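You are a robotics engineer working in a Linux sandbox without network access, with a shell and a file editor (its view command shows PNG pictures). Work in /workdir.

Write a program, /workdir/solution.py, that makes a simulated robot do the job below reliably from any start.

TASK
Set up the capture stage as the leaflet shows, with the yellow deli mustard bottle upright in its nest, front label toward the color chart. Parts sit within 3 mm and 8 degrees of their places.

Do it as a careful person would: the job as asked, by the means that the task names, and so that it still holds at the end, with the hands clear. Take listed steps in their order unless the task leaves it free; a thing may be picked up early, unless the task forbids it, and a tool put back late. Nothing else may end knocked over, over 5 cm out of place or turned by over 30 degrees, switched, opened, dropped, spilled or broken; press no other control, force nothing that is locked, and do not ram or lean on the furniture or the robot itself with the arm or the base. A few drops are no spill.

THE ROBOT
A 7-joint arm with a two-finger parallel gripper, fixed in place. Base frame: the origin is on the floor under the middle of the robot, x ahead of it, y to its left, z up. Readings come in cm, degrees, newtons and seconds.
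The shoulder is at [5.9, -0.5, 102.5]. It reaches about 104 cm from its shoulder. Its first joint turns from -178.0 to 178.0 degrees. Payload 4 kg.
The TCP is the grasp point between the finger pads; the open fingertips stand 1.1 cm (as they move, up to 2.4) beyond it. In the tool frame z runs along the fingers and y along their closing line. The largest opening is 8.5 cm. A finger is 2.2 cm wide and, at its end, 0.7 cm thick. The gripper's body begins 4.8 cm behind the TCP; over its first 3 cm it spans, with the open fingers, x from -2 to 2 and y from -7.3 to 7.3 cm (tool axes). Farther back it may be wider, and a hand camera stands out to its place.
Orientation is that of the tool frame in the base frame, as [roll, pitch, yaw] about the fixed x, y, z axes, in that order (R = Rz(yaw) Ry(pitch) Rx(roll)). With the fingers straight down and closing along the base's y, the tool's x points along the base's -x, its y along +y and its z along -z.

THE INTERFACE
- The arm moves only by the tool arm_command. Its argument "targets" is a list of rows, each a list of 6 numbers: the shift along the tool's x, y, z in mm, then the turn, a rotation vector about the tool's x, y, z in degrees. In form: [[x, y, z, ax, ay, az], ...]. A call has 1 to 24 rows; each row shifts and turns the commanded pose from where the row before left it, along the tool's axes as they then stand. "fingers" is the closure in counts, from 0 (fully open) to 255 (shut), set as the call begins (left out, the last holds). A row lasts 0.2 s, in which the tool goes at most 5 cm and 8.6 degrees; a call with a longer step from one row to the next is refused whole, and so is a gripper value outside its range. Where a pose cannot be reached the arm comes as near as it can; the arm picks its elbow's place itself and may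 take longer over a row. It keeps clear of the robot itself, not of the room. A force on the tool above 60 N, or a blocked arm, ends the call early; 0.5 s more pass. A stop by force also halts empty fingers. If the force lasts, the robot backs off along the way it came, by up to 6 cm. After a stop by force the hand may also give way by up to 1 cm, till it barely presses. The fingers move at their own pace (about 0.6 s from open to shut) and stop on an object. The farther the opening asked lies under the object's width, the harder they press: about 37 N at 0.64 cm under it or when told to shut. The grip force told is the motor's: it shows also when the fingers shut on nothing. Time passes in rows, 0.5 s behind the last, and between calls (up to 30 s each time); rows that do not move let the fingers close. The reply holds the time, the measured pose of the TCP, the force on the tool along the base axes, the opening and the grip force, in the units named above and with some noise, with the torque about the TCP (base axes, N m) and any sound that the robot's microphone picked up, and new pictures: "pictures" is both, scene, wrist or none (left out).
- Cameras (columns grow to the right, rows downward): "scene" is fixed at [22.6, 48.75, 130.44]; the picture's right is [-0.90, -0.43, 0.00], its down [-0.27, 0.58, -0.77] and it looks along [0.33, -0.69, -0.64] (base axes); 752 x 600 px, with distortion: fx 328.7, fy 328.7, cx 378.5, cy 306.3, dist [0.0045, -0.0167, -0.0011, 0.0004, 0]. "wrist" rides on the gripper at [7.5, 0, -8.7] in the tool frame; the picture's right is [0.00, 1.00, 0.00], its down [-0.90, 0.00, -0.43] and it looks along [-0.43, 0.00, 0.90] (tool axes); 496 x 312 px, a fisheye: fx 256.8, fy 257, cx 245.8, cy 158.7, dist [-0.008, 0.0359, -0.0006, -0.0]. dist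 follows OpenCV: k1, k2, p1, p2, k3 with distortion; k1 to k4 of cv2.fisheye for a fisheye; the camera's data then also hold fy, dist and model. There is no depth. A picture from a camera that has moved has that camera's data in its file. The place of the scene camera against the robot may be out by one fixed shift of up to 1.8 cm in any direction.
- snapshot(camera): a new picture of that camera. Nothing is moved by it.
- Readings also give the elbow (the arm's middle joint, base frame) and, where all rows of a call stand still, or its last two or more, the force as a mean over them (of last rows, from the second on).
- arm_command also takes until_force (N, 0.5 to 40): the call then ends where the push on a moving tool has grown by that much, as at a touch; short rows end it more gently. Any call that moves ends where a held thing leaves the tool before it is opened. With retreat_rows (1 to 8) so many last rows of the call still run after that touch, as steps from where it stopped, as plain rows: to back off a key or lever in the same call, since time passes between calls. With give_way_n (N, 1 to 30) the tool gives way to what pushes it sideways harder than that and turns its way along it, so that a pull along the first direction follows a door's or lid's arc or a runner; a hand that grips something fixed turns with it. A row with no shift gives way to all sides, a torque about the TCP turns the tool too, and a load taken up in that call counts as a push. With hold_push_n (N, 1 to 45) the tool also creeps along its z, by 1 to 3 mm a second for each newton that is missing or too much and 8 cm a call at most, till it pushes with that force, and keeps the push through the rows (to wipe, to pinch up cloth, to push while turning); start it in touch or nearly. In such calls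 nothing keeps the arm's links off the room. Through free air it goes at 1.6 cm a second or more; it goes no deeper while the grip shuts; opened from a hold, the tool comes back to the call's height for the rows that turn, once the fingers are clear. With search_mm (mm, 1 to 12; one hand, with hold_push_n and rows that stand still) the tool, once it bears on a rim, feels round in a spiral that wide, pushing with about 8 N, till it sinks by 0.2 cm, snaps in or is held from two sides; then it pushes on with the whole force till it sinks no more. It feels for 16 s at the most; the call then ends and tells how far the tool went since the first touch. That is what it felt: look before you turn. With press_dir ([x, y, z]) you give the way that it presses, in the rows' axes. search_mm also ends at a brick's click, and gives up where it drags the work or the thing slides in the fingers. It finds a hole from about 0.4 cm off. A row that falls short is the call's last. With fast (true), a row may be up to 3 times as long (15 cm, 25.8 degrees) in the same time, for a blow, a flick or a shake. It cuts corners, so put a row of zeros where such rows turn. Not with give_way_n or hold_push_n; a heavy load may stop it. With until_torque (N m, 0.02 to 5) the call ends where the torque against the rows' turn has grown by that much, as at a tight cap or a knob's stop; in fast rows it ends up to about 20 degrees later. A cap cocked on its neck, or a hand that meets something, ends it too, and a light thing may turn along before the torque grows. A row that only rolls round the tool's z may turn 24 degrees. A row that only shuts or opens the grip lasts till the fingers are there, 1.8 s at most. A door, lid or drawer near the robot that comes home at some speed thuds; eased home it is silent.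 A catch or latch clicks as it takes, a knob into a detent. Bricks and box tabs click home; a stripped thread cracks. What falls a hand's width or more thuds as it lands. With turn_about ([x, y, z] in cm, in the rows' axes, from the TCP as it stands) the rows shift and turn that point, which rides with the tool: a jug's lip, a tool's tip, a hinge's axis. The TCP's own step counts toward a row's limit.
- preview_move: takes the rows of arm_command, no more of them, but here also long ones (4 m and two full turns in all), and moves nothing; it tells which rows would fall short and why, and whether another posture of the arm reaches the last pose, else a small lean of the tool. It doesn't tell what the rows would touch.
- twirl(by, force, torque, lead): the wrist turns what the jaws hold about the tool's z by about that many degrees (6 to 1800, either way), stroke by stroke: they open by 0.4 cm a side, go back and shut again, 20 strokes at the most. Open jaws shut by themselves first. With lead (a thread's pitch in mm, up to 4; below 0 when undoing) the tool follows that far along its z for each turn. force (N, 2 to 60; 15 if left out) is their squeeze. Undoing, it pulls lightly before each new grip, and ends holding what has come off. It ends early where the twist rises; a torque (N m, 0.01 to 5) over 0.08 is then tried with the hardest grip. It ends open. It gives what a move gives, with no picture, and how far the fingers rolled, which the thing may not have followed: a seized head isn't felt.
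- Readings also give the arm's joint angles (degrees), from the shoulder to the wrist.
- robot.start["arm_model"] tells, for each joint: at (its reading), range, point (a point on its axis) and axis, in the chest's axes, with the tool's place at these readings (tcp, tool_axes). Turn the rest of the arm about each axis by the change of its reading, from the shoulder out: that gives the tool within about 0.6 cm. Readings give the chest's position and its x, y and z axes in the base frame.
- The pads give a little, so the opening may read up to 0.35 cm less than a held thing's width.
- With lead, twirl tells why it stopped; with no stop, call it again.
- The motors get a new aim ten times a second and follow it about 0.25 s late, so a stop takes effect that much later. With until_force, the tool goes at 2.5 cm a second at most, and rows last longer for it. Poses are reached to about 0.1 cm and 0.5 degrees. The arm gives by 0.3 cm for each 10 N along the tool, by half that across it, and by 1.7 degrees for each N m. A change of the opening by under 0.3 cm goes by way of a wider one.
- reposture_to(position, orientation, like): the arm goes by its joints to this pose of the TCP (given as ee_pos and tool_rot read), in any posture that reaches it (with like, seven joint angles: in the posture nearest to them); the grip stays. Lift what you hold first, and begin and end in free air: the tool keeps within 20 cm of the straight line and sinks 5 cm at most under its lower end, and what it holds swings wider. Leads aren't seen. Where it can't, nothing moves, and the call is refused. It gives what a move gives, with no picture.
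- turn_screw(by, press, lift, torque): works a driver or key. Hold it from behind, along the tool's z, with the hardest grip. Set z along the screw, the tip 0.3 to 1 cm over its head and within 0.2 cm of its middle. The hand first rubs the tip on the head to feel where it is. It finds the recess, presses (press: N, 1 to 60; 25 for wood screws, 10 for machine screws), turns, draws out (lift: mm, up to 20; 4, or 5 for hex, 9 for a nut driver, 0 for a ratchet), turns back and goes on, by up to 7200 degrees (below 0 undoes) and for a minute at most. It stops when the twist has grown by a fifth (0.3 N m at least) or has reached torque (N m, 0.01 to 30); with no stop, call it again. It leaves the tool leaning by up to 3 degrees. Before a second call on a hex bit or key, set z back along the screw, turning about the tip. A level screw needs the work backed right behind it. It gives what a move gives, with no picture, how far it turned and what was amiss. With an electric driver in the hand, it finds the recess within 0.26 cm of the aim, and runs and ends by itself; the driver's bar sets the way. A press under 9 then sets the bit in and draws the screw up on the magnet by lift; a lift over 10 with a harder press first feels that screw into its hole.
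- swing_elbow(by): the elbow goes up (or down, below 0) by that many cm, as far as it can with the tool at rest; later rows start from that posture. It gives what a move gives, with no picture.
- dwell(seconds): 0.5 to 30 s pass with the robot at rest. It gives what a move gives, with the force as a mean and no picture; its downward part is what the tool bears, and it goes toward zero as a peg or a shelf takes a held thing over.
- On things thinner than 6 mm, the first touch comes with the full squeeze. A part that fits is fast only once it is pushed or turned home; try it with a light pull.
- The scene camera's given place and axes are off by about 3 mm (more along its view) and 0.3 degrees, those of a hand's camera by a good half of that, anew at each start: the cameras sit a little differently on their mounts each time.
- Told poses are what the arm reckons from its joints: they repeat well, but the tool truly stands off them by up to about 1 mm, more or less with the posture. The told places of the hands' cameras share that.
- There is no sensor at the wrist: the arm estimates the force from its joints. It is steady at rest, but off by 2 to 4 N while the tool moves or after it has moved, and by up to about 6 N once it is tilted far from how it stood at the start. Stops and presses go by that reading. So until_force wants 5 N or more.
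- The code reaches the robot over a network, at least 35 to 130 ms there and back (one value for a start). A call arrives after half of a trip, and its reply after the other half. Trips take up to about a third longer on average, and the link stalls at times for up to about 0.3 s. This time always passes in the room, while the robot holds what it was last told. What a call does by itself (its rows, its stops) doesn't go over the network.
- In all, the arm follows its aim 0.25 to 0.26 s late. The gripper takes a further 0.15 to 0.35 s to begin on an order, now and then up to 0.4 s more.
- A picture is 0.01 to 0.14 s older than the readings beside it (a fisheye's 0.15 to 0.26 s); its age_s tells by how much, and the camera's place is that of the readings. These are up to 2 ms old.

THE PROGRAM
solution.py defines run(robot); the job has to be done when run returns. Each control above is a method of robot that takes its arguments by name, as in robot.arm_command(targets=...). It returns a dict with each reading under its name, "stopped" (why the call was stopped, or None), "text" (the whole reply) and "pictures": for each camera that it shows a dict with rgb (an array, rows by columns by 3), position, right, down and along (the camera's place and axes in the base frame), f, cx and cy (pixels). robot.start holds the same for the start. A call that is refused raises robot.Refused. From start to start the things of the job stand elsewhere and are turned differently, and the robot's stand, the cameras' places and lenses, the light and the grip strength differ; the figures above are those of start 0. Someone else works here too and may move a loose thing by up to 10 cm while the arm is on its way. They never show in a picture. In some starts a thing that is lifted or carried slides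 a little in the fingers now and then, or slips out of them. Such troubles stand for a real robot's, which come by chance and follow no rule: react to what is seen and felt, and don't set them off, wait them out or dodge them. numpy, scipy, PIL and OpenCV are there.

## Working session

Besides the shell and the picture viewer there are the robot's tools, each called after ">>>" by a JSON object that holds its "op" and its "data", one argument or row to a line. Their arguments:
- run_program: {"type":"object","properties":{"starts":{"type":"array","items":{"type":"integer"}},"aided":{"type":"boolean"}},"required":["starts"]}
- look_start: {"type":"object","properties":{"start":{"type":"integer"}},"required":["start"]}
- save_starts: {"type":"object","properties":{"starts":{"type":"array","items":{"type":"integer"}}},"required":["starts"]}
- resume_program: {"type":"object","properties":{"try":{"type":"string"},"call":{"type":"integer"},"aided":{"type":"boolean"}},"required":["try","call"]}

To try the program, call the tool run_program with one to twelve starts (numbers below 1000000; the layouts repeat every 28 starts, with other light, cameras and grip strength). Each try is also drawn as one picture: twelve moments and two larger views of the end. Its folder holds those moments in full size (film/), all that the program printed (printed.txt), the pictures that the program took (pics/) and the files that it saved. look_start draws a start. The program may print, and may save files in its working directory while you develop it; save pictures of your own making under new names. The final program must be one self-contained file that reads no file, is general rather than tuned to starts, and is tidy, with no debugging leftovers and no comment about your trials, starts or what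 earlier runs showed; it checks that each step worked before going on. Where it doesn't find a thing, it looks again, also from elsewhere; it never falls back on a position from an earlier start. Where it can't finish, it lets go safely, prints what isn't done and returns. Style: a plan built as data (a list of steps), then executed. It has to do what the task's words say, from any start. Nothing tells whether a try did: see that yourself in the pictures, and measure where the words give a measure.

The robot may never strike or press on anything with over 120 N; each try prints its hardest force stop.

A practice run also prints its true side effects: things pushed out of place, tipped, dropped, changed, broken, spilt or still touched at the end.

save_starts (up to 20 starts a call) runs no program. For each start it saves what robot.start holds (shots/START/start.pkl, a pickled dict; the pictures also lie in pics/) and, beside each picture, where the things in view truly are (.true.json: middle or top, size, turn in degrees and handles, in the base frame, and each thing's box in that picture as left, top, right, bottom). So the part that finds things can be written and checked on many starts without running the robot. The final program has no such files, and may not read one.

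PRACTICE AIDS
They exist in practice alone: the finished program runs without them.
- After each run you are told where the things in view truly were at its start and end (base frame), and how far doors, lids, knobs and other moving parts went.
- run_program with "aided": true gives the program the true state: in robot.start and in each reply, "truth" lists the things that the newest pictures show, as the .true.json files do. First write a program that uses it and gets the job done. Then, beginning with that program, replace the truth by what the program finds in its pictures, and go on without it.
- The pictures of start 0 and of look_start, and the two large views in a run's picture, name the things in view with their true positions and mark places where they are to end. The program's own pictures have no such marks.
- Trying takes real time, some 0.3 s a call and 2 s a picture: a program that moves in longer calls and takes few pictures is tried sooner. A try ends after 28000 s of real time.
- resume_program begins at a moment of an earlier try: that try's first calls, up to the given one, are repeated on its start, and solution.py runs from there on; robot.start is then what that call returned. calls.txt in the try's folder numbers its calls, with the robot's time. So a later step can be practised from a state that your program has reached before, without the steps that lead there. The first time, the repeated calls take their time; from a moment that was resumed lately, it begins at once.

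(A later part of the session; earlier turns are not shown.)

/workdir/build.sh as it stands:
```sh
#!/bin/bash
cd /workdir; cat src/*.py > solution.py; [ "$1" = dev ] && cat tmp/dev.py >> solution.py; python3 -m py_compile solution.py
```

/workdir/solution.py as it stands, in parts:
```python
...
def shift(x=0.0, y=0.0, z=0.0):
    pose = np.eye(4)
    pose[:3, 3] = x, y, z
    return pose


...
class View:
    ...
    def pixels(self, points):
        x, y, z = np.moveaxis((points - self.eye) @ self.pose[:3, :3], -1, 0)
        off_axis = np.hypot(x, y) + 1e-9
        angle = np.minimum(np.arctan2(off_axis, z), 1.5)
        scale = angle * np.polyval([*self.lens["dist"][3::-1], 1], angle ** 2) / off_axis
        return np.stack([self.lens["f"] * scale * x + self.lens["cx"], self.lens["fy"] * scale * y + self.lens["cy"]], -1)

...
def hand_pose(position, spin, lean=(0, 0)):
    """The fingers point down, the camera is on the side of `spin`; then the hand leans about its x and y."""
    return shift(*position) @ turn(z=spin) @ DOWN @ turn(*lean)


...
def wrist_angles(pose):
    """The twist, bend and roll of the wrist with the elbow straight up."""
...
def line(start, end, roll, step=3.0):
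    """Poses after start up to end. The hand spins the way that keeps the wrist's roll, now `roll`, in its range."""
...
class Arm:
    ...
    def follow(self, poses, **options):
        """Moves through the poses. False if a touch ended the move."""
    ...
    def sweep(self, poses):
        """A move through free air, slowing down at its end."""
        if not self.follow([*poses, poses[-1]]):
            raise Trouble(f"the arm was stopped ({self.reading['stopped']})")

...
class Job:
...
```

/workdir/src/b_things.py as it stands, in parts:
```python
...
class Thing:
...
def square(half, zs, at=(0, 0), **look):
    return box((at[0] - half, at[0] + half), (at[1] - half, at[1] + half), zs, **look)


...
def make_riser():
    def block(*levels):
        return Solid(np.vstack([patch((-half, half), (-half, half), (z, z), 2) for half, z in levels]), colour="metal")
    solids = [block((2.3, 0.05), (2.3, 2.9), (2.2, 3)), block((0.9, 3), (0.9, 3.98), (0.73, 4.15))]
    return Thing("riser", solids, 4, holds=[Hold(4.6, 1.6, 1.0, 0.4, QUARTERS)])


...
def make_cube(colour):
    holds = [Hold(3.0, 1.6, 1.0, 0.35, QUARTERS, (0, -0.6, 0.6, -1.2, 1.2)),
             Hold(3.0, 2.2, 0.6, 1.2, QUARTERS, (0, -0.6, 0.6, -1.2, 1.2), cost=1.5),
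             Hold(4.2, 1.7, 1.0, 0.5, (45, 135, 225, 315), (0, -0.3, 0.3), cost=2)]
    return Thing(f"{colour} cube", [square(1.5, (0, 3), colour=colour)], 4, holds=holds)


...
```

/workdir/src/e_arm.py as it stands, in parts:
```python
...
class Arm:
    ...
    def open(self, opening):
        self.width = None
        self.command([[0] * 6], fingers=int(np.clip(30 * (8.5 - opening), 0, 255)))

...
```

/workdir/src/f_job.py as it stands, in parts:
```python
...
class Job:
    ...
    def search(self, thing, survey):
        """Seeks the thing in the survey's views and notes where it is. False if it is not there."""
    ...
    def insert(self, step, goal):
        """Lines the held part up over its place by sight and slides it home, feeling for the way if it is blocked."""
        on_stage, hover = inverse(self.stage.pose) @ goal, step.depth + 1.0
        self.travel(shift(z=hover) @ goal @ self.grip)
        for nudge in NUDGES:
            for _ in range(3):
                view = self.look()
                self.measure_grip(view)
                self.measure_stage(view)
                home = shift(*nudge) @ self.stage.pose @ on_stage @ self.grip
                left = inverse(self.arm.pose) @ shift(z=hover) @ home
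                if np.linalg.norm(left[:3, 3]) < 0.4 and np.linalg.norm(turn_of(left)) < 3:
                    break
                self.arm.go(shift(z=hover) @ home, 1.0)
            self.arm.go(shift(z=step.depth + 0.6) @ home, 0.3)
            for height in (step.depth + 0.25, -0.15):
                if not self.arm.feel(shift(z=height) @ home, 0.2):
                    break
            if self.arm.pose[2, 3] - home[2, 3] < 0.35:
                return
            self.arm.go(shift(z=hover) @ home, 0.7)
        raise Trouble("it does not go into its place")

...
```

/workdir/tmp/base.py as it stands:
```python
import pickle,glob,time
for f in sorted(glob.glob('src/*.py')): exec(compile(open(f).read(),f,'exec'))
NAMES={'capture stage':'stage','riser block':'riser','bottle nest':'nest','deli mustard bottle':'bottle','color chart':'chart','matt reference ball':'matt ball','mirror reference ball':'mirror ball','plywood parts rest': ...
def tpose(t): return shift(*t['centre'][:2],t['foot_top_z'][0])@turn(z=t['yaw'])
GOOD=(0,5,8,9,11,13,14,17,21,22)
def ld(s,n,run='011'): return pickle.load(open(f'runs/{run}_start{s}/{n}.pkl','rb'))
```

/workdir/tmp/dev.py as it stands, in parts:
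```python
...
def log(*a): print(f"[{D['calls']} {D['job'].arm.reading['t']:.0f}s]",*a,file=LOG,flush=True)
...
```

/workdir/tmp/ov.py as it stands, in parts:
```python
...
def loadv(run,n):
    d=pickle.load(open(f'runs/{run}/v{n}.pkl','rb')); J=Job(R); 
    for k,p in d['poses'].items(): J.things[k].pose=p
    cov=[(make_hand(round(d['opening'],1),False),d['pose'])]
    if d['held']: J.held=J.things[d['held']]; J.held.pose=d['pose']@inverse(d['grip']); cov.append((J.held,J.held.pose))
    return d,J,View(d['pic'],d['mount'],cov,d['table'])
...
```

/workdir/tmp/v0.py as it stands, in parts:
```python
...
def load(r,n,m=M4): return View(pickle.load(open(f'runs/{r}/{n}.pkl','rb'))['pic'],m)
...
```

```bash
cd /workdir && python3 - <<'E'
s=open('src/b_things.py').read()
s=s.replace('[square(1.5, (0, 3), colour=colour)]','[square(1.475, (0.025, 2.975), colour=colour)]')
s=s.replace('block((2.3, 0.05), (2.3, 2.9), (2.2, 3))','block((2.28, 0.05), (2.28, 2.9), (2.18, 3))')
open('src/b_things.py','w').write(s)
s=open('src/f_job.py').read()
s=s.replace("home[2, 3] < 0.35:","home[2, 3] < 0.5:")
open('src/f_job.py','w').write(s)
E
./build.sh dev
```

```text
(no output)
```

>>> {"op": "run_program", "data": {
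  "starts": [1,2,3,4,5,6],
  "aided": true
}}

```text
start 1: the program ran to its end; ended at 418 s after 261 calls; force stops 0; side effects: none; picture: runs/014_start1/film.png
truly, at the start (base frame, cm): capture stage middle [62.6, 22.7, 75.6], turned -97.0 degrees; riser block middle [43.7, 13.0, 76.0], turned 146.0 degrees; bottle nest middle [52.6, -0.8, 75.5], turned -80.0 degrees; deli mustard bottle middle [65.3, 48.8, 83.7], turned -61.0 degrees; red marker cube middle [42.8, 36.2, 75.5], turned -175.0 degrees; green marker cube middle [44.4, 54.5, 75.5], turned -35.0 degrees; blue marker cube middle [42.6, 47.3, 75.5], turned -97.0 degrees; orange marker cube middle [49.3, 40.1, 75.5], turned 131.0 degrees; matt reference ball middle [48.1, -10.8, 78.9], turned -9.0 degrees; mirror reference ball middle [58.9, -16.8, 78.9], turned -34.0 degrees; color chart middle [63.9, -0.6, 77.4], turned -76.0 degrees
truly, at the end (base frame, cm): capture stage middle [62.6, 22.7, 75.6], turned -97.0 degrees; riser block middle [62.2, 22.8, 77.4], turned 172.0 degrees; bottle nest middle [62.2, 22.7, 79.9], turned -98.0 degrees; deli mustard bottle middle [62.2, 22.7, 89.3], turned -97.0 degrees; red marker cube middle [55.9, 31.3, 76.9], turned 173.0 degrees; green marker cube middle [53.9, 16.0, 76.9], turned -97.0 degrees; blue marker cube middle [63.6, 14.7, 76.9], turned -7.0 degrees; orange marker cube middle [65.6, 30.2, 76.9], turned 172.0 degrees; matt reference ball middle [71.5, 29.4, 80.3], turned 44.0 degrees; mirror reference ball middle [69.6, 13.9, 80.3], turned -11.0 degrees; color chart middle [54.8, 23.7, 77.9], turned -97.0 degrees

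start 2: the program ran to its end; ended at 150 s after 88 calls; force stops 0; side effects: none; picture: runs/014_start2/film.png
truly, at the start (base frame, cm): capture stage middle [60.2, 10.9, 75.6], turned -91.0 degrees; riser block middle [50.6, -30.6, 76.0], turned 50.0 degrees; bottle nest middle [49.9, -8.9, 75.5], turned -89.0 degrees; deli mustard bottle middle [68.9, 32.4, 83.7], turned 60.0 degrees; red marker cube middle [43.2, 20.3, 75.5], turned -95.0 degrees; green marker cube middle [51.6, 35.7, 75.5], turned -161.0 degrees; blue marker cube middle [46.4, 7.1, 75.5], turned -155.0 degrees; orange marker cube middle [48.8, 29.5, 75.5], turned -161.0 degrees; matt reference ball middle [45.3, 1.3, 78.9], turned 164.0 degrees; mirror reference ball middle [72.7, -8.4, 78.9], turned 7.0 degrees; color chart middle [61.0, -6.6, 77.4], turned -82.0 degrees; plywood parts rest middle [61.9, -12.5, 75.0], turned -82.0 degrees
truly, at the end (base frame, cm): capture stage middle [60.2, 10.9, 75.6], turned -91.0 degrees; riser block middle [59.7, 11.0, 77.4], turned 89.0 degrees; bottle nest middle [59.7, 11.0, 79.9], turned -91.0 degrees; deli mustard bottle middle [68.9, 32.4, 83.7], turned 60.0 degrees; red marker cube middle [43.2, 20.3, 75.5], turned -95.0 degrees; green marker cube middle [51.6, 35.7, 75.5], turned -161.0 degrees; blue marker cube middle [46.4, 7.1, 75.5], turned -155.0 degrees; orange marker cube middle [48.8, 29.5, 75.5], turned -161.0 degrees; matt reference ball middle [72.7, 15.6, 76.2], turned -108.0 degrees; mirror reference ball middle [72.7, -8.4, 78.9], turned 7.0 degrees; color chart middle [61.0, -6.6, 77.4], turned -82.0 degrees; small marker board middle [69.1, 40.5, 74.2], turned -93.0 degrees; capture stage leaflet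 middle [91.5, 12.2, 87.3], turned -97.0 degrees
matt ball: it slipped in the fingers
matt ball: there is no way to grip it and bring it to its place
matt ball: there is no way to grip it and bring it to its place
matt ball: there is no way to grip it and bring it to its place
matt ball: there is no way to grip it and bring it to its place
matt ball: there is no way to grip it and bring it to its place
matt ball: there is no way to grip it and bring it to its place
matt ball: there is no way to grip it and bring it to its place
Not done: matt ball

start 3: the program ran to its end; ended at 405 s after 255 calls; force stops 0; side effects: none; picture: runs/014_start3/film.png
truly, at the start (base frame, cm): capture stage middle [57.1, 11.9, 75.6], turned -84.0 degrees; riser block middle [43.7, -10.3, 76.0], turned -4.0 degrees; bottle nest middle [51.4, -9.8, 75.5], turned -82.0 degrees; deli mustard bottle middle [65.5, 30.1, 83.7], turned 174.0 degrees; red marker cube middle [51.1, 53.5, 75.5], turned -59.0 degrees; green marker cube middle [54.5, 32.7, 75.5], turned 72.0 degrees; blue marker cube middle [46.3, 40.1, 75.5], turned 48.0 degrees; orange marker cube middle [75.3, 20.3, 75.5], turned -173.0 degrees; matt reference ball middle [77.6, 1.8, 78.9], turned -93.0 degrees; mirror reference ball middle [45.7, -27.5, 78.9], turned 40.0 degrees; color chart middle [63.0, -6.0, 77.4], turned -90.0 degrees; plywood parts rest middle [63.0, -12.0, 75.0], turned -90.0 degrees
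truly, at the end (base frame, cm): capture stage middle [57.1, 11.9, 75.6], turned -84.0 degrees; riser block middle [56.6, 11.9, 77.4], turned 6.0 degrees; bottle nest middle [56.6, 11.8, 79.9], turned -83.0 degrees; deli mustard bottle middle [56.6, 11.9, 89.3], turned -81.0 degrees; red marker cube middle [48.5, 18.8, 76.9], turned -174.0 degrees; green marker cube middle [50.3, 3.3, 76.9], turned 6.0 degrees; blue marker cube middle [59.9, 4.4, 76.9], turned 6.0 degrees; orange marker cube middle [58.2, 19.8, 76.9], turned -174.0 degrees; matt reference ball middle [64.2, 20.6, 80.3], turned -71.0 degrees; mirror reference ball middle [65.9, 5.1, 80.3], turned 77.0 degrees; color chart middle [49.4, 11.0, 77.9], turned -84.0 degrees; plywood parts rest middle [63.0, -12.0, 75.0], turned -90.0 degrees

start 4: the program ran to its end; ended at 476 s after 289 calls; force stops 0; side effects: none; picture: runs/014_start4/film.png
truly, at the start (base frame, cm): capture stage middle [59.0, 13.0, 75.6], turned -90.0 degrees; riser block middle [72.9, -6.4, 76.0], turned 15.0 degrees; bottle nest middle [47.1, -7.7, 75.5], turned -65.0 degrees; deli mustard bottle middle [67.7, 32.4, 83.7], turned -66.0 degrees; red marker cube middle [42.8, 36.4, 75.5], turned 100.0 degrees; green marker cube middle [47.1, 28.4, 75.5], turned 153.0 degrees; blue marker cube middle [50.3, 36.3, 75.5], turned -107.0 degrees; orange marker cube middle [54.3, 57.2, 75.5], turned 92.0 degrees; matt reference ball middle [70.0, -27.5, 78.9], turned -99.0 degrees; mirror reference ball middle [62.0, -25.8, 78.9], turned -124.0 degrees; color chart middle [63.4, -4.3, 77.4], turned -86.0 degrees; plywood parts rest middle [63.8, -10.3, 75.0], turned -86.0 degrees; capture stage leaflet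 middle [92.8, 9.1, 87.3], turned -93.0 degrees; small marker board middle [65.0, 40.4, 74.2], turned -83.0 degrees
truly, at the end (base frame, cm): capture stage middle [59.0, 13.0, 75.6], turned -90.0 degrees; riser block middle [58.5, 13.0, 77.4], turned 0.0 degrees; bottle nest middle [58.5, 13.0, 79.9], turned -91.0 degrees; deli mustard bottle middle [58.6, 13.0, 89.3], turned -90.0 degrees; red marker cube middle [51.3, 20.7, 76.9], turned 90.0 degrees; green marker cube middle [51.3, 5.1, 76.9], turned 90.0 degrees; blue marker cube middle [61.0, 5.2, 76.9], turned 180.0 degrees; orange marker cube middle [61.1, 20.8, 76.9], turned 0.0 degrees; matt reference ball middle [67.0, 20.7, 80.3], turned -56.0 degrees; mirror reference ball middle [67.0, 5.2, 80.3], turned -94.0 degrees; color chart middle [51.2, 13.0, 77.9], turned -90.0 degrees; plywood parts rest middle [63.8, -10.3, 75.0], turned -87.0 degrees

start 5: the program ran to its end; ended at 477 s after 287 calls; force stops 0; side effects: none; picture: runs/014_start5/film.png
truly, at the start (base frame, cm): capture stage middle [68.3, 16.5, 75.6], turned -93.0 degrees; riser block middle [50.7, -17.6, 76.0], turned 154.0 degrees; bottle nest middle [51.9, -3.5, 75.5], turned -47.0 degrees; deli mustard bottle middle [68.8, 34.3, 83.7], turned 40.0 degrees; red marker cube middle [51.7, 30.4, 75.5], turned 42.0 degrees; green marker cube middle [57.7, 60.4, 75.5], turned -167.0 degrees; blue marker cube middle [53.5, 22.7, 75.5], turned -45.0 degrees; orange marker cube middle [55.7, 44.5, 75.5], turned 19.0 degrees; matt reference ball middle [78.4, -4.3, 78.9], turned 70.0 degrees; mirror reference ball middle [48.5, 12.3, 78.9], turned 40.0 degrees; color chart middle [68.0, -1.0, 77.4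], turned -90.0 degrees; plywood parts rest middle [68.0, -7.0, 75.0], turned -90.0 degrees
truly, at the end (base frame, cm): capture stage middle [68.3, 16.5, 75.6], turned -93.0 degrees; riser block middle [67.9, 16.6, 77.4], turned 176.0 degrees; bottle nest middle [67.9, 16.6, 79.9], turned -94.0 degrees; deli mustard bottle middle [67.8, 16.5, 89.3], turned -93.0 degrees; red marker cube middle [61.1, 24.8, 76.9], turned -3.0 degrees; green marker cube middle [60.1, 9.2, 76.9], turned -94.0 degrees; blue marker cube middle [69.9, 8.6, 76.9], turned -3.0 degrees; orange marker cube middle [70.8, 24.3, 76.9], turned -4.0 degrees; matt reference ball middle [76.8, 23.9, 80.3], turned 97.0 degrees; mirror reference ball middle [75.9, 8.2, 80.3], turned 37.0 degrees; color chart middle [53.9, 0.4, 76.5], turned 167.0 degrees; plywood parts rest middle [68.0, -7.0, 75.0], turned -90.0 degrees
chart: the arm fell short of its pose
chart: it slipped in the fingers
chart: there is no way to grip it and bring it to its place
chart: there is no way to grip it and bring it to its place
chart: there is no way to grip it and bring it to its place
chart: there is no way to grip it and bring it to its place
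chart: there is no way to grip it and bring it to its place
chart: there is no way to grip it and bring it to its place
Not done: chart

start 6: the program ran to its end; ended at 427 s after 263 calls; force stops 0; side effects: none; picture: runs/014_start6/film.png
truly, at the start (base frame, cm): capture stage middle [63.6, 13.0, 75.6], turned -96.0 degrees; riser block middle [47.3, -22.6, 76.0], turned 43.0 degrees; bottle nest middle [46.9, 0.8, 75.5], turned -99.0 degrees; deli mustard bottle middle [70.8, 34.1, 83.7], turned -113.0 degrees; red marker cube middle [49.4, 27.3, 75.5], turned 84.0 degrees; green marker cube middle [52.4, 37.0, 75.5], turned 15.0 degrees; blue marker cube middle [49.2, 49.2, 75.5], turned 26.0 degrees; orange marker cube middle [43.9, 19.4, 75.5], turned -13.0 degrees; matt reference ball middle [72.6, -25.2, 78.9], turned 51.0 degrees; mirror reference ball middle [47.9, -10.8, 78.9], turned -162.0 degrees; color chart middle [62.5, -10.4, 77.4], turned -96.0 degrees; small marker board middle [69.6, 40.2, 74.2], turned -89.0 degrees
truly, at the end (base frame, cm): capture stage middle [63.6, 13.0, 75.6], turned -96.0 degrees; riser block middle [63.1, 13.0, 77.4], turned 84.0 degrees; bottle nest middle [63.1, 13.1, 79.9], turned -96.0 degrees; deli mustard bottle middle [63.2, 13.2, 89.3], turned -95.0 degrees; red marker cube middle [56.7, 21.5, 76.9], turned 84.0 degrees; green marker cube middle [55.1, 6.0, 76.9], turned -6.0 degrees; blue marker cube middle [64.8, 5.0, 76.9], turned -5.0 degrees; orange marker cube middle [66.4, 20.5, 76.9], turned -5.0 degrees; matt reference ball middle [72.4, 20.0, 80.3], turned 92.0 degrees; mirror reference ball middle [70.8, 4.4, 80.3], turned -138.0 degrees; color chart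 middle [55.8, 13.7, 77.9], turned -96.0 degrees
```

```bash
cd /workdir; grep -A22 "MOVE matt" runs/014_start2/log.txt | cut -c1-330 | head -30; echo; grep -A30 "MOVE chart" runs/014_start5/log.txt | cut -c1-420 | head -34
```

```text
[67 118s] MOVE matt ball True cost 0.0 w 3.8 spin 75->89 lean [ 0. -0.]->[ 0. -0.] [45.2   1.22 74.  ] -> [68.22 18.45 75.4 ]
[72 124s] look 17 [45.23  1.25 87.79] J [  1  24  -1 111   1  45  73] op 5.44
[72 124s] confirm matt ball True [45.25  1.13 74.  ] like 0.91 err [-0.05 -0.17  0.02] yaw 0.0 tilt 0.0/0
[74 128s]   feel True [-0.01  0.04 -0.03] [-0.03 -0.1  -0.3 ] F [1.6, -0.8, -0.1]
[75 129s]   feel True [ 0.   -0.01 -0.02] [ 0.41 -0.01  0.2 ] F [0.9, -0.3, -0.2]
[77 131s]   closed 3.76 29.7
[79 133s] look 18 [45.29  1.12 85.24] J [  1  27   0 113  -1  41  74] op 3.76
[79 133s]   grip True like 0.78 in tool [0.04 0.02 3.83] err [-0.09 -0.11  0.01] yaw 0.0 tilt 0.2/0
[80 139s] EXC in command Slipped('it slipped in the fingers') t: 138.6 | ee_pos: [68.2, 18.39, 94.16] | tool_rot: [-179.9, 0.0, 89.4] | wrist_force: [1.2, -1.0, 0.1] | torque: [0.15, 0.04, -0.05] | opening: 0.0 | grip_force: 24.6 | joint angles: [14.9, 53.1, -4.5, 41.9, 3.5, 85.1, 71.5] | elbow: [38.61, 8.1, 127.8] | joints allo
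[86 147s] look 19 [62.39 23.37 99.54] J [ 25  40  -9  60  21  76 104] op 8.51
[86 147s] confirm matt ball True [68.21 17.81 74.96] like 0.65 err [-0.18 -0.08 -0.67] yaw 0.0 tilt 83.4/95
[86 147s] EXC in next_move Trouble('there is no way to grip it and bring it to its place') t: 147.1 | ee_pos: [62.39, 23.37, 99.54] | tool_rot: [-179.9, 14.9, 139.9] | wrist_force: [2.2, -1.3, 0.2] | mean force: [2.2, -1.57, 0.11] | torque: [0.18, 0.05, -0.03] | opening: 8.51 | grip_force: 0.0 | joint angles: [25.1, 40.2, -9.2, 
[86 147s] EXC in next_move Trouble('there is no way to grip it and bring it to its place') t: 147.1 | ee_pos: [62.39, 23.37, 99.54] | tool_rot: [-179.9, 14.9, 139.9] | wrist_force: [2.2, -1.3, 0.2] | mean force: [2.2, -1.57, 0.11] | torque: [0.18, 0.05, -0.03] | opening: 8.51 | grip_force: 0.0 | joint angles: [25.1, 40.2, -9.2, 
[86 147s] EXC in next_move Trouble('there is no way to grip it and bring it to its place') t: 147.1 | ee_pos: [62.39, 23.37, 99.54] | tool_rot: [-179.9, 14.9, 139.9] | wrist_force: [2.2, -1.3, 0.2] | mean force: [2.2, -1.57, 0.11] | torque: [0.18, 0.05, -0.03] | opening: 8.51 | grip_force: 0.0 | joint angles: [25.1, 40.2, -9.2, 
[86 147s] EXC in next_move Trouble('there is no way to grip it and bring it to its place') t: 147.1 | ee_pos: [62.39, 23.37, 99.54] | tool_rot: [-179.9, 14.9, 139.9] | wrist_force: [2.2, -1.3, 0.2] | mean force: [2.2, -1.57, 0.11] | torque: [0.18, 0.05, -0.03] | opening: 8.51 | grip_force: 0.0 | joint angles: [25.1, 40.2, -9.2, 
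[86 147s] EXC in next_move Trouble('there is no way to grip it and bring it to its place') t: 147.1 | ee_pos: [62.39, 23.37, 99.54] | tool_rot: [-179.9, 14.9, 139.9] | wrist_force: [2.2, -1.3, 0.2] | mean force: [2.2, -1.57, 0.11] | torque: [0.18, 0.05, -0.03] | opening: 8.51 | grip_force: 0.0 | joint angles: [25.1, 40.2, -9.2, 
[86 147s] EXC in next_move Trouble('there is no way to grip it and bring it to its place') t: 147.1 | ee_pos: [62.39, 23.37, 99.54] | tool_rot: [-179.9, 14.9, 139.9] | wrist_force: [2.2, -1.3, 0.2] | mean force: [2.2, -1.57, 0.11] | torque: [0.18, 0.05, -0.03] | opening: 8.51 | grip_force: 0.0 | joint angles: [25.1, 40.2, -9.2, 
[86 147s] EXC in next_move Trouble('there is no way to grip it and bring it to its place') t: 147.1 | ee_pos: [62.39, 23.37, 99.54] | tool_rot: [-179.9, 14.9, 139.9] | wrist_force: [2.2, -1.3, 0.2] | mean force: [2.2, -1.57, 0.11] | torque: [0.18, 0.05, -0.03] | opening: 8.51 | grip_force: 0.0 | joint angles: [25.1, 40.2, -9.2, 
[87 150s] END cpu 13

[232 375s] MOVE chart True cost 4.3 w 6.4 spin 180->176 lean [ -0. -18.]->[  0. -18.] [68.05 -0.97 74.9 ] -> [60.64 17.07 75.38]
[236 383s] look 46 [67.97 -1.04 83.78] J [  11   43   20   88  -26   34 -158] op 8.02
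[236 383s] confirm chart True [67.92 -0.97 74.9 ] like 0.52 err [-0.08  0.03 -0.  ] yaw 3.6 tilt 0.0/0
[238 387s]   feel True [-0.03  0.   -0.02] [-0.18 -0.11  0.03] F [0.8, -0.1, 2.0]
[239 388s]   feel True [ 0.02  0.05 -0.04] [ 0.18  0.11 -0.05] F [1.6, -0.3, 1.7]
[241 390s]   closed 6.39 36.7
[243 393s] look 47 [67.75 -0.97 81.23] J [   8   45   17   90  -28   31 -153] op 6.39
[243 393s]   grip True like 0.82 in tool [ 0.15 -0.03  1.35] err [ 0.03  0.02 -0.  ] yaw 2.0 tilt 0.9/0
[248 406s] look 48 [ 49.93 -28.28  79.78] J [-36  52   9  77 -22  66 -34] op 6.39
[248 406s]   grip True like 0.91 in tool [ 0.19 -0.08  1.35] err [0.02 0.04 0.03] yaw 1.5 tilt 0.6/1
[250 410s]   feel True [ 0.07 -0.02  0.44] [-0.03  0.15 -0.02] F [0.5, -0.5, 8.6]
[254 415s] look 49 [ 49.93 -28.22  82.45] J [-35  49  10  76 -21  68 -36] op 8.09
[254 415s] confirm chart True [ 50.02 -28.03  74.  ] like 0.89 err [ 0.02  0.07 -0.  ] yaw -0.2 tilt 0.0/0
[254 415s] MOVE chart True cost 2.1 w 6.4 spin -91->176 lean [  0. -18.]->[  0. -18.] [ 50.02 -28.03  74.  ] -> [60.64 17.07 75.38]
[259 420s] look 50 [ 49.97 -28.15  82.96] J [-36  49  10  76 -23  70 -38] op 8.09
[259 420s] confirm chart True [ 50.01 -28.05  74.  ] like 0.86 err [ 0.01  0.05 -0.  ] yaw 0.1 tilt 0.0/0
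[261 422s]   feel True [-0.04  0.06  0.03] [0.2  0.09 0.49] F [2.2, -0.2, 0.9]
[262 424s]   feel True [ 0.01 -0.02 -0.07] [ 0.1  -0.   -0.04] F [1.5, 0.5, 0.7]
[264 426s]   closed 6.39 36.8
[266 428s] look 51 [ 50.   -28.21  80.39] J [-36  51  10  76 -23  67 -36] op 6.39
[266 428s]   grip True like 0.93 in tool [ 0.27 -0.02  1.42] err [ 0.02  0.07 -0.05] yaw -0.0 tilt 1.1/0
[267 437s] EXC in command Slipped('it slipped in the fingers') t: 436.7 | ee_pos: [56.97, 2.02, 93.97] | tool_rot: [-180.0, 17.3, 87.4] | wrist_force: [1.3, -1.3, 1.2] | torque: [0.23, 0.3, 0.05] | opening: 0.0 | grip_force: 25.9 | joint angles: [-0.4, 37.2, -21.9, 79.6, 30.4, 74.3, 58.6] | elbow: [31.21, -0.8, 136.2] | joints allow a turn about the tool's z of: [300.0, -130.0] | 
[273 444s] look 52 [56.52 -0.6  98.37] J [-27  32 -31  80   5  69  78] op 8.47
[273 444s] confirm chart False [56.95  1.84 74.  ] like 0.02 err [3.05 1.44 0.  ] yaw 10.3 tilt 0.0/0
[276 449s] look 53 [ 54.12 -14.59  90.72] J [-62  62 -42  72 -14  78 116] op 8.47
[276 449s] confirm chart True [59.27 17.81 75.4 ] like 0.69 err [ 5.37 17.41  1.4 ] yaw -65.6 tilt 0.0/0
[279 457s] look 54 [54.81 17.78 93.32] J [ -7  34 -46  96  41  53 124] op 8.47
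[279 457s] confirm chart True [69.89 32.2  74.4 ] like 0.62 err [15.99 31.8   0.4 ] yaw -166.4 tilt 0.0/0
[283 468s] look 55 [59.88 40.61 86.38] J [ 80  80  72  52 -15  70 -85] op 8.47
[283 468s] confirm chart True [58.52 18.08 75.4 ] like 0.62 err [ 4.62 17.68  1.4 ] yaw -80.6 tilt 0.0/0
[283 468s] EXC in next_move Trouble('there is no way to grip it and bring it to its place') t: 468.5 | ee_pos: [59.88, 40.61, 86.38] | tool_rot: [179.9, -54.7, -40.0] | wrist_force: [0.6, 1.2, 2.3] | mean force: [0.64, 1.16, 2.23] | torque: [-0.07, 0.19, 0.19] | opening: 8.47 | grip_force: 0.0 | joint angles: [80.2, 79.9, 71.7, 52.4, -15.4, 69.8, -85.4] | elbow: [14.0, 40.8, 109.2] | joints allow a turn about
[285 476s] straighten [24.7, -2.3, 1.0, 111.2, 9.1, 44.1, -18.9]
[285 476s] EXC in next_move Trouble('there is no way to grip it and bring it to its place') t: 475.8 | ee_pos: [45.98, 14.02, 107.06] | tool_rot: [-179.7, -28.1, 9.8] | wrist_force: [1.5, -0.7, 1.8] | torque: [-0.04, 0.19, 0.06] | opening: 8.47 | grip_force: 0.0 | joint angles: [24.7, -2.3, 1.0, 111.2, 9.1, 44.1, -18.9] | elbow: [4.69, -1.2, 144.49] | chest position: [-0.02, 0.01, 102.47] | chest axes: [[1.0,
[285 476s] EXC in next_move Trouble('there is no way to grip it and bring it to its place') t: 475.8 | ee_pos: [45.98, 14.02, 107.06] | tool_rot: [-179.7, -28.1, 9.8] | wrist_force: [1.5, -0.7, 1.8] | torque: [-0.04, 0.19, 0.06] | opening: 8.47 | grip_force: 0.0 | joint angles: [24.7, -2.3, 1.0, 111.2, 9.1, 44.1, -18.9] | elbow: [4.69, -1.2, 144.49] | chest position: [-0.02, 0.01, 102.47] | chest axes: [[1.0,
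```

View /workdir/runs/014_start2/film.png

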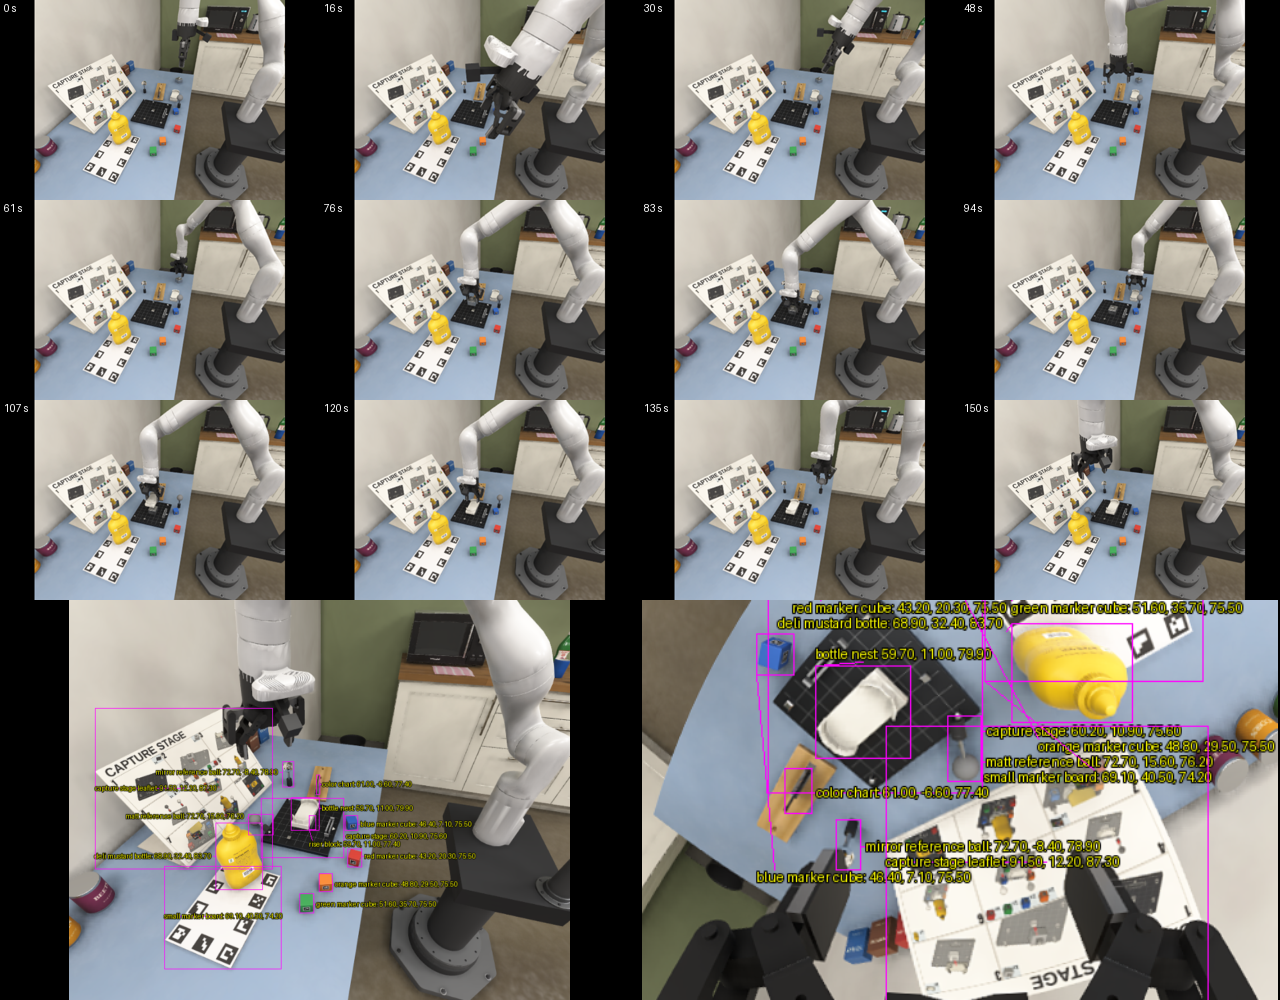

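View /workdir/runs/014_start5/film.png

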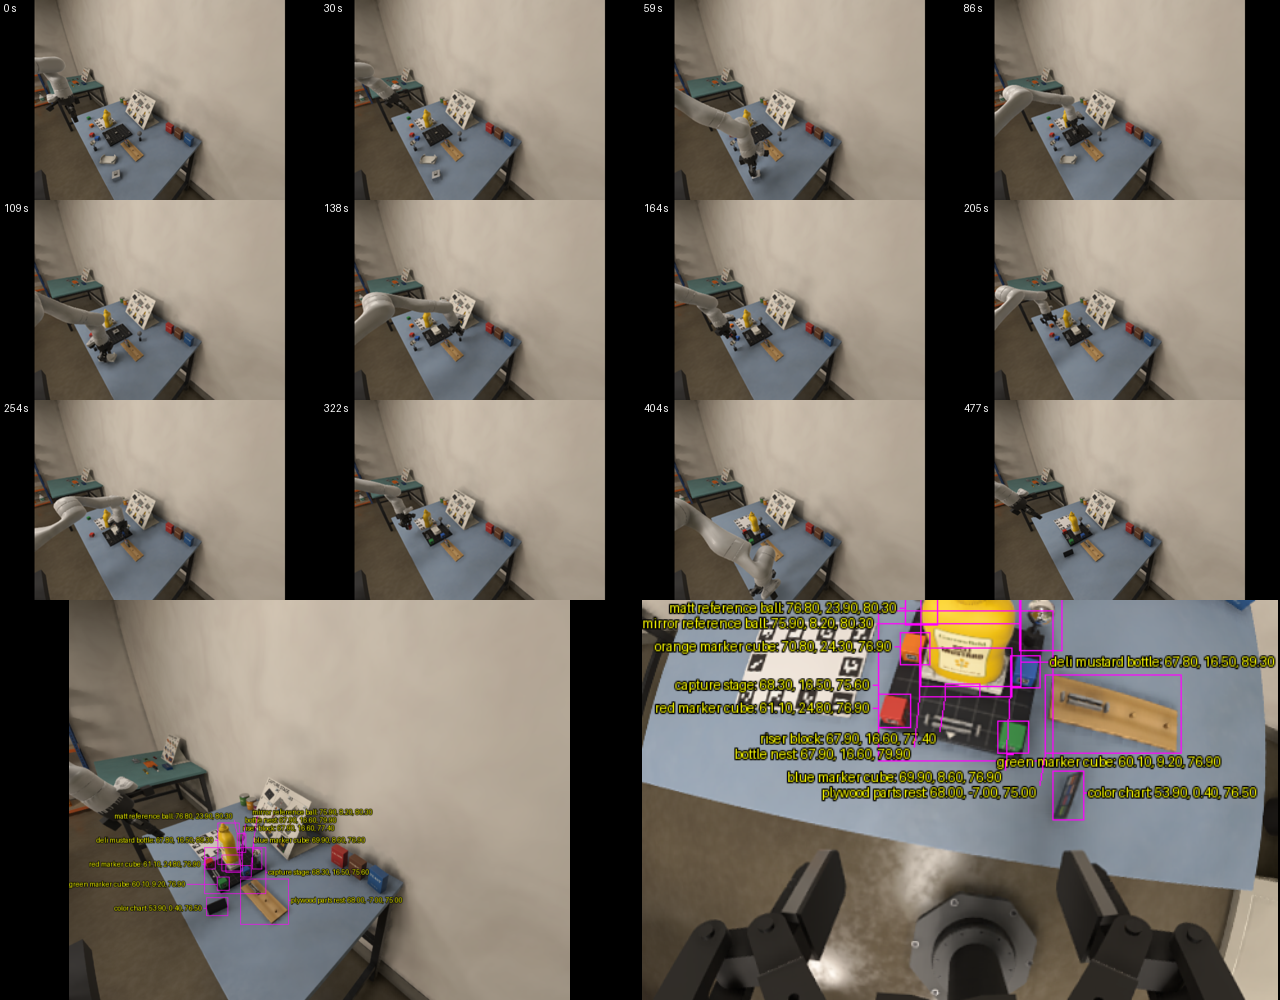

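```bash
cd /workdir && cat > tmp/sum.py <<'E'
import sys,re,glob,numpy as np
num=r'\[\s*(-?[\d.]+)\s+(-?[\d.]+)\s+(-?[\d.]+)\s*\]'
for f in sorted(glob.glob(f'runs/{sys.argv[1]}_start*/log.txt'),key=lambda f:int(f.split('start')[1].split('/')[0])):
    L=open(f).read().split('\n'); last={}; ev=[]; held=None; g0=None; lastexc=''
    for l in L:
        c=re.match(r'\[(\d+) ',l); c=c.group(1) if c else ''
        m=re.search(r'\] (search|confirm) (.+?) (True|False) '+num,l)
        if m:
            p=np.array(m.groups()[3:],float); n=m.group(2)
            if m.group(3)=='False': ev.append(f'{c}:lost {n}')
            elif n in last and np.linalg.norm(p-last[n])>1: ev.append(f'{c}:moved {n} {np.linalg.norm(p-last[n]):.0f}')
            last[n]=p
        if re.search(r'search .* False False',l): ev.append(f'{c}:NOTFOUND '+l.split('search ')[1].split(' False')[0])
        m=re.search(r'MOVE (.+?) (True|False) cost ([\d.]+)',l)
        if m:
            held=m.group(1); g0=None
            if m.group(2)=='False': ev.append(f'{c}:aside {held}')
            if float(m.group(3))>12: ev.append(f'{c}:cost {held} {m.group(3)}')
        m=re.search(r'grip (True|False).*in tool '+num,l)
        if m:
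            p=np.array(m.groups()[1:],float); last.pop(held,None)
            if m.group(1)=='False': ev.append(f'{c}:NOGRIP {held}')
            if g0 is not None and np.linalg.norm(p-g0)>.25: ev.append(f'{c}:slid {held} {(p-g0).round(1)}')
            g0=p
        m=re.search(r'feel (True|False) '+num,l)
        if m and float(m.group(4))>.65: ev.append(f'{c}:blocked {held} {m.group(4)}')
        if 'SITS' in l and 'False' in l: ev.append(f'{c}:NOSIT {held}')
        if 'EXC' in l:
            e=re.search(r'EXC in (\w+) (\w+\(.*?\))',l); e=e.group(2)[:60] if e else l[:60]
            if e!=lastexc: ev.append(f'{c}:{held} {e}')
            lastexc=e
        if 'straighten' in l and int(c)>3: ev.append(f'{c}:straighten')
        if 'SOUND' in l: ev.append(f'{c}:'+l.split('SOUND')[1][:30])
        if 'Traceback' in l: ev.append('CRASH')
    print(f.split('/')[1],L[-2],'|','; '.join(ev))
E
python3 tmp/sum.py 014; python3 tmp/sum.py 013 | cut -c1-300; grep "EXC" runs/014_start5/log.txt | head -3 | cut -c1-100; sed -n 243,247p runs/014_start5/calls.txt
```

```text
014_start1 [261 418s] END cpu 18 | 62:blocked nest 0.84; 164:straighten
014_start2 [87 150s] END cpu 13 | 80:matt ball Slipped('it slipped in the fingers'); 86:matt ball Trouble('there is no way to grip it and bring it to its plac
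014_start3 [255 405s] END cpu 24 | 
014_start4 [289 476s] END cpu 22 | 50:lost nest; 53:moved nest 9; 121:aside bottle; 216:straighten; 289:straighten
014_start5 [286 477s] END cpu 27 | 38:blocked riser 1.15; 186:straighten; 267:chart Slipped('it slipped in the fingers'); 273:lost chart; 276:moved chart 16; 279:moved chart 18; 283:moved chart 18; 283:chart Trouble('there is no way to grip it and bring it to its plac; 285:straighten
014_start6 [263 427s] END cpu 17 | 117:moved orange cube 6; 163:straighten; 263:straighten
013_start0 [388 623s] END cpu 24 | 25:moved riser 10; 44:blocked riser 1.1; 183:slid green cube [-0.  -0.1  0.4]; 313:blocked bottle 0.78; 319:straighten; 328:bottle Slipped('it slipped in the fingers')
[267 437s] EXC in command Slipped('it slipped in the fingers') t: 436.7 | ee_pos: [56.97, 2.02, 93.9
[283 468s] EXC in next_move Trouble('there is no way to grip it and bring it to its place') t: 468.5
[285 476s] EXC in next_move Trouble('there is no way to grip it and bring it to its place') t: 475.8
243 392.7 s arm_command
244 395.4 s arm_command
245 400.6 s arm_command
246 404.4 s arm_command
247 405.4 s arm_command
```

```bash
cd /workdir && cat > tmp/mv.py <<'E'
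import pickle,glob,sys,numpy as np
for r in sorted(glob.glob(f'runs/{sys.argv[1]}_start*')):
    last={}; held=set()
    for n in range(1,len(glob.glob(r+'/v*.pkl'))+1):
        d=pickle.load(open(f'{r}/v{n}.pkl','rb'))
        if d['held']: held.add(d['held'])
        for k,T in d['truth'].items():
            if k in last and k not in held and np.linalg.norm(np.subtract(T['centre'],last[k][1]['centre']))>.25: print(r,k,'last seen look',last[k][0],last[k][1]['centre'],last[k][1]['yaw'],'-> look',n,T['centre'],T['yaw'],'tilt',T['tilt'])
            last[k]=n,T
E
python3 tmp/mv.py 014; grep -E "MOVE|look" runs/014_start6/log.txt | cut -c1-100 | sed -n 18,34p; grep -B3 -A3 "look 4[78] " runs/014_start5/log.txt | cut -c1-140 | head -12
```

```text
runs/014_start4 nest last seen look 12 [47.1, -7.7, 75.5] -65.0 -> look 13 [49.6, -15.8, 75.5] -60.0 tilt 0
runs/014_start6 orange cube last seen look 24 [43.9, 19.4, 75.5] -13.0 -> look 25 [44.3, 25.1, 75.5] -12.0 tilt 0
[66 115s] look 16 [63.06 13.11 85.55] J [  0  50 -26  71  22  64  56] op 6.05
[66 115s] MOVE matt ball True cost 0.2 w 3.8 spin -30->9 lean [ 0. 10.]->[-0. 10.] [ 72.64 -25.08  7
[71 123s] look 17 [ 72.49 -25.01  87.75] J [-20  57   0  47   2  66 -11] op 5.43
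[78 132s] look 18 [ 72.4  -25.09  85.29] J [-20  58   0  49   2  63 -11] op 3.75
[82 139s] look 19 [72.27 19.91 86.92] J [ 14  54  -7  54   8  62 -11] op 3.75
[89 149s] look 20 [72.12 19.93 88.99] J [ 14  53  -8  52   9  65 -11] op 4.64
[89 149s] MOVE mirror ball True cost 0.0 w 3.8 spin 75->99 lean [-0.  0.]->[ 0. -0.] [ 47.94 -10.79 
[94 156s] look 21 [ 47.93 -10.79  87.69] J [-34  31 -27 103  18  50  73] op 5.43
[101 165s] look 22 [ 47.88 -10.73  85.18] J [-32  33 -26 105  20  46  71] op 3.75
[105 171s] look 23 [70.54  4.54 87.06] J [ -6  58 -29  51  26  76  82] op 3.75
[112 181s] look 24 [70.73  4.57 89.15] J [ -6  57 -29  49  25  78  83] op 4.64
[112 181s] MOVE orange cube True cost 8.8 w 4.2 spin 31->39 lean [ 0. -0.]->[ 0. -0.] [43.86 19.46 7
[117 190s] look 25 [43.88 19.46 81.92] J [ 17  35 -15 108  14  39  -8] op 5.83
[117 190s] MOVE orange cube True cost 8.9 w 4.2 spin 33->39 lean [-0.  0.]->[ 0. -0.] [44.2  25.01 7
[120 193s] look 26 [44.22 25.01 81.96] J [ 23  38 -15 102  14  43 -12] op 5.83
[127 203s] look 27 [44.31 25.06 79.45] J [ 24  40 -14 103  15  38 -12] op 4.24
[131 209s] look 28 [66.42 20.69 80.47] J [ 12  58 -16  59  15  64  13] op 4.24
[238 387s]   feel True [-0.03  0.   -0.02] [-0.18 -0.11  0.03] F [0.8, -0.1, 2.0]
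[239 388s]   feel True [ 0.02  0.05 -0.04] [ 0.18  0.11 -0.05] F [1.6, -0.3, 1.7]
[241 390s]   closed 6.39 36.7
[243 393s] look 47 [67.75 -0.97 81.23] J [   8   45   17   90  -28   31 -153] op 6.39
[243 393s]   grip True like 0.82 in tool [ 0.15 -0.03  1.35] err [ 0.03  0.02 -0.  ] yaw 2.0 tilt 0.9/0
[248 406s] look 48 [ 49.93 -28.28  79.78] J [-36  52   9  77 -22  66 -34] op 6.39
[248 406s]   grip True like 0.91 in tool [ 0.19 -0.08  1.35] err [0.02 0.04 0.03] yaw 1.5 tilt 0.6/1
[250 410s]   feel True [ 0.07 -0.02  0.44] [-0.03  0.15 -0.02] F [0.5, -0.5, 8.6]
[254 415s] look 49 [ 49.93 -28.22  82.45] J [-35  49  10  76 -21  68 -36] op 8.09
```

```bash
cd /workdir && python3 - <<'E'
import pickle
d=pickle.load(open('shots/5/start.pkl','rb'))
m=d['arm_model']
print(m.keys() if hasattr(m,'keys') else type(m))
for k,v in m.items():
    if isinstance(v,list) and isinstance(v[0],dict):
        for j in v: print(j)
    else: print(k,v)
print(d['text'][:900])
E
cp solution.py tmp/keep.py
python3 - <<'E'
s=open('/workdir/solution.py').read()
s+='''
def run(robot):
    J=Job(robot); A=J.arm; A.width=None
    end=hand_pose((60.3,17.07,83.3),176,(0,-18)); st=A.pose
    up=shift(z=94-st[2,3])@st; A.sweep(line(st,up,A.roll))
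    P=line(A.pose,shift(z=94-83.3)@end,A.roll); print(len(P),A.roll,wrist_angles(P[-1]))
    for i in range(0,len(P),6):
        try: A.follow(P[i:i+6])
        except Trouble as e: print(e); print(A.reading['text']); break
        print(np.round(A.reading['joint angles']),np.round(wrist_angles(A.pose)),A.reading['t'])
'''
open('/workdir/solution.py','w').write(s)
E
```

```text
dict_keys(['at', 'range', 'point', 'axis', 'slides', 'tcp', 'tool_axes'])
at [-26.42, 24.18, -65.32, 86.05, 22.02, 83.85, 140.64]
range [[-175.0, 175.0], [-126.0, 126.0], [-175.0, 175.0], [2.0, 145.0], [-175.0, 175.0], [-117.0, 117.0], [-175.0, 175.0]]
point [[6.0, 0.0, -12.84], [5.76, -0.48, 0.0], [13.19, -4.89, 19.19], [20.56, -8.25, 38.62], [36.23, 5.36, 36.61], [44.36, 12.05, 35.47], [44.35, 12.05, 18.73]]
axis [[0.0, 0.0, 1.0], [0.4449, 0.8956, 0.0], [-0.3668, 0.1822, -0.9123], [-0.5566, 0.7428, 0.3722], [-0.769, -0.6302, 0.1077], [-0.6339, 0.7734, -0.0007], [0.0, 0.0009, 1.0]]
slides [False, False, False, False, False, False, False]
tcp [44.35, 12.04, 4.52]
tool_axes [[-1.0, 0.0004, 0.0], [0.0004, 1.0, -0.0009], [0.0, -0.0009, -1.0]]
t: 0.0
ee_pos: [44.37, 12.02, 107.0]
tool_rot: [-180.0, 0.0, -180.0]
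wrist_force: [0.0, 0.0, 0.0]
torque: [0.0, 0.0, 0.0]
opening: 8.53
grip_force: 0.0
joint angles: [-26.4, 24.2, -65.3, 86.0, 22.0, 83.8, 140.6]
elbow: [20.59, -8.29, 141.11]
chest position: [-0.02, 0.01, 102.47]
chest axes: [[1.0, -0.0004, 0.0], [0.0004, 1.0, 0.0], [0.0, 0.0, 1.0]]
```

>>> {"op": "resume_program", "data": {
  "try": "014_start5",
  "call": 243
}}

```text
start 5: the program ran to its end; ended at 409 s after 9 calls; force stops 0; side effects: cs chart is still touched; picture: runs/015_start5/film.png
truly, at the start (base frame, cm): capture stage middle [68.3, 16.5, 75.6], turned -93.0 degrees; riser block middle [50.7, -17.6, 76.0], turned 154.0 degrees; bottle nest middle [51.9, -3.5, 75.5], turned -47.0 degrees; deli mustard bottle middle [68.8, 34.3, 83.7], turned 40.0 degrees; red marker cube middle [51.7, 30.4, 75.5], turned 42.0 degrees; green marker cube middle [57.7, 60.4, 75.5], turned -167.0 degrees; blue marker cube middle [53.5, 22.7, 75.5], turned -45.0 degrees; orange marker cube middle [55.7, 44.5, 75.5], turned 19.0 degrees; matt reference ball middle [78.4, -4.3, 78.9], turned 70.0 degrees; mirror reference ball middle [48.5, 12.3, 78.9], turned 40.0 degrees; color chart middle [68.0, -1.0, 77.4], turned -90.0 degrees; plywood parts rest middle [68.0, -7.0, 75.0], turned -90.0 degrees
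truly, at the end (base frame, cm): capture stage middle [68.3, 16.5, 75.6], turned -93.0 degrees; riser block middle [67.9, 16.6, 77.4], turned 176.0 degrees; bottle nest middle [67.8, 16.5, 79.9], turned -94.0 degrees; deli mustard bottle middle [67.8, 16.6, 89.3], turned -94.0 degrees; red marker cube middle [61.1, 24.8, 76.9], turned -3.0 degrees; green marker cube middle [60.1, 9.2, 76.9], turned -94.0 degrees; blue marker cube middle [69.9, 8.6, 76.9], turned -3.0 degrees; orange marker cube middle [70.8, 24.3, 76.9], turned -4.0 degrees; matt reference ball middle [76.8, 23.9, 80.3], turned 97.0 degrees; mirror reference ball middle [75.9, 8.2, 80.3], turned 37.0 degrees; color chart middle [60.5, 17.0, 92.7], turned -98.0 degrees; plywood parts rest middle [68.0, -7.0, 75.0], turned -90.0 degrees; small marker board middle [68.0, 43.0, 74.2], turned -90.0 degrees; capture stage leaflet middle [100.2, 23.4, 87.3], turned -97.0 degrees
48 -173.18829962703836 (np.float64(10.994073581401489), np.float64(44.49011009814089), np.float64(147.58782868579308))
[  -3.   38.    6.   76.  -22.   58. -115.] [  17.   57. -119.] 396.3
[ -8.  46.  -6.  59. -14.  77. -80.] [ 18.  78. -78.] 398.1
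[ -4.  56. -12.  40.  -4.  97. -48.] [ 12.  98. -44.] 399.9
[  4.  61. -14.  29.   8. 108. -11.] [  2. 108.  -8.] 401.8
[ 10.  56. -16.  39.  21. 102.  24.] [  9. 100.  29.] 403.6
[ 11.  48. -24.  58.  33.  87.  54.] [16. 83. 64.] 405.4
[  6.  41. -33.  77.  42.  70.  84.] [20. 61. 99.] 407.3
[ -6.  38. -47.  89.  46.  56. 121.] [ 11.  45. 148.] 409.1
```

```bash
cd /workdir && cp tmp/keep.py solution.py
python3 - <<'E'
exec(open('tmp/ov.py').read().split("if __name__")[0])
ims=[]
def crop(run,n,name,size):
    d,J,v=loadv(run,n); c=v.pixels(np.array(d['truth'][name]['centre'])); sc=400/size
    M=np.array([[sc,0,200-c[0]*sc],[0,sc,200-c[1]*sc]]); ims.append(cv2.warpAffine(v.lens['rgb'][:,:,::-1].copy(),M,(400,400),flags=cv2.INTER_CUBIC))
crop('014_start2',19,'matt ball',130); crop('013_start0',72,'chart',110); crop('014_start5',52,'chart',110); crop('014_start5',53,'chart',110)
for n in (49,50): crop('014_start5',n,'chart',170)
crop('013_start0',76,'chart',170); crop('014_start5',55,'chart',90)
cv2.imwrite('tmp/a.png',np.vstack([np.hstack(ims[:4]),np.hstack(ims[4:])]))
E
```

```text
(no output)
```

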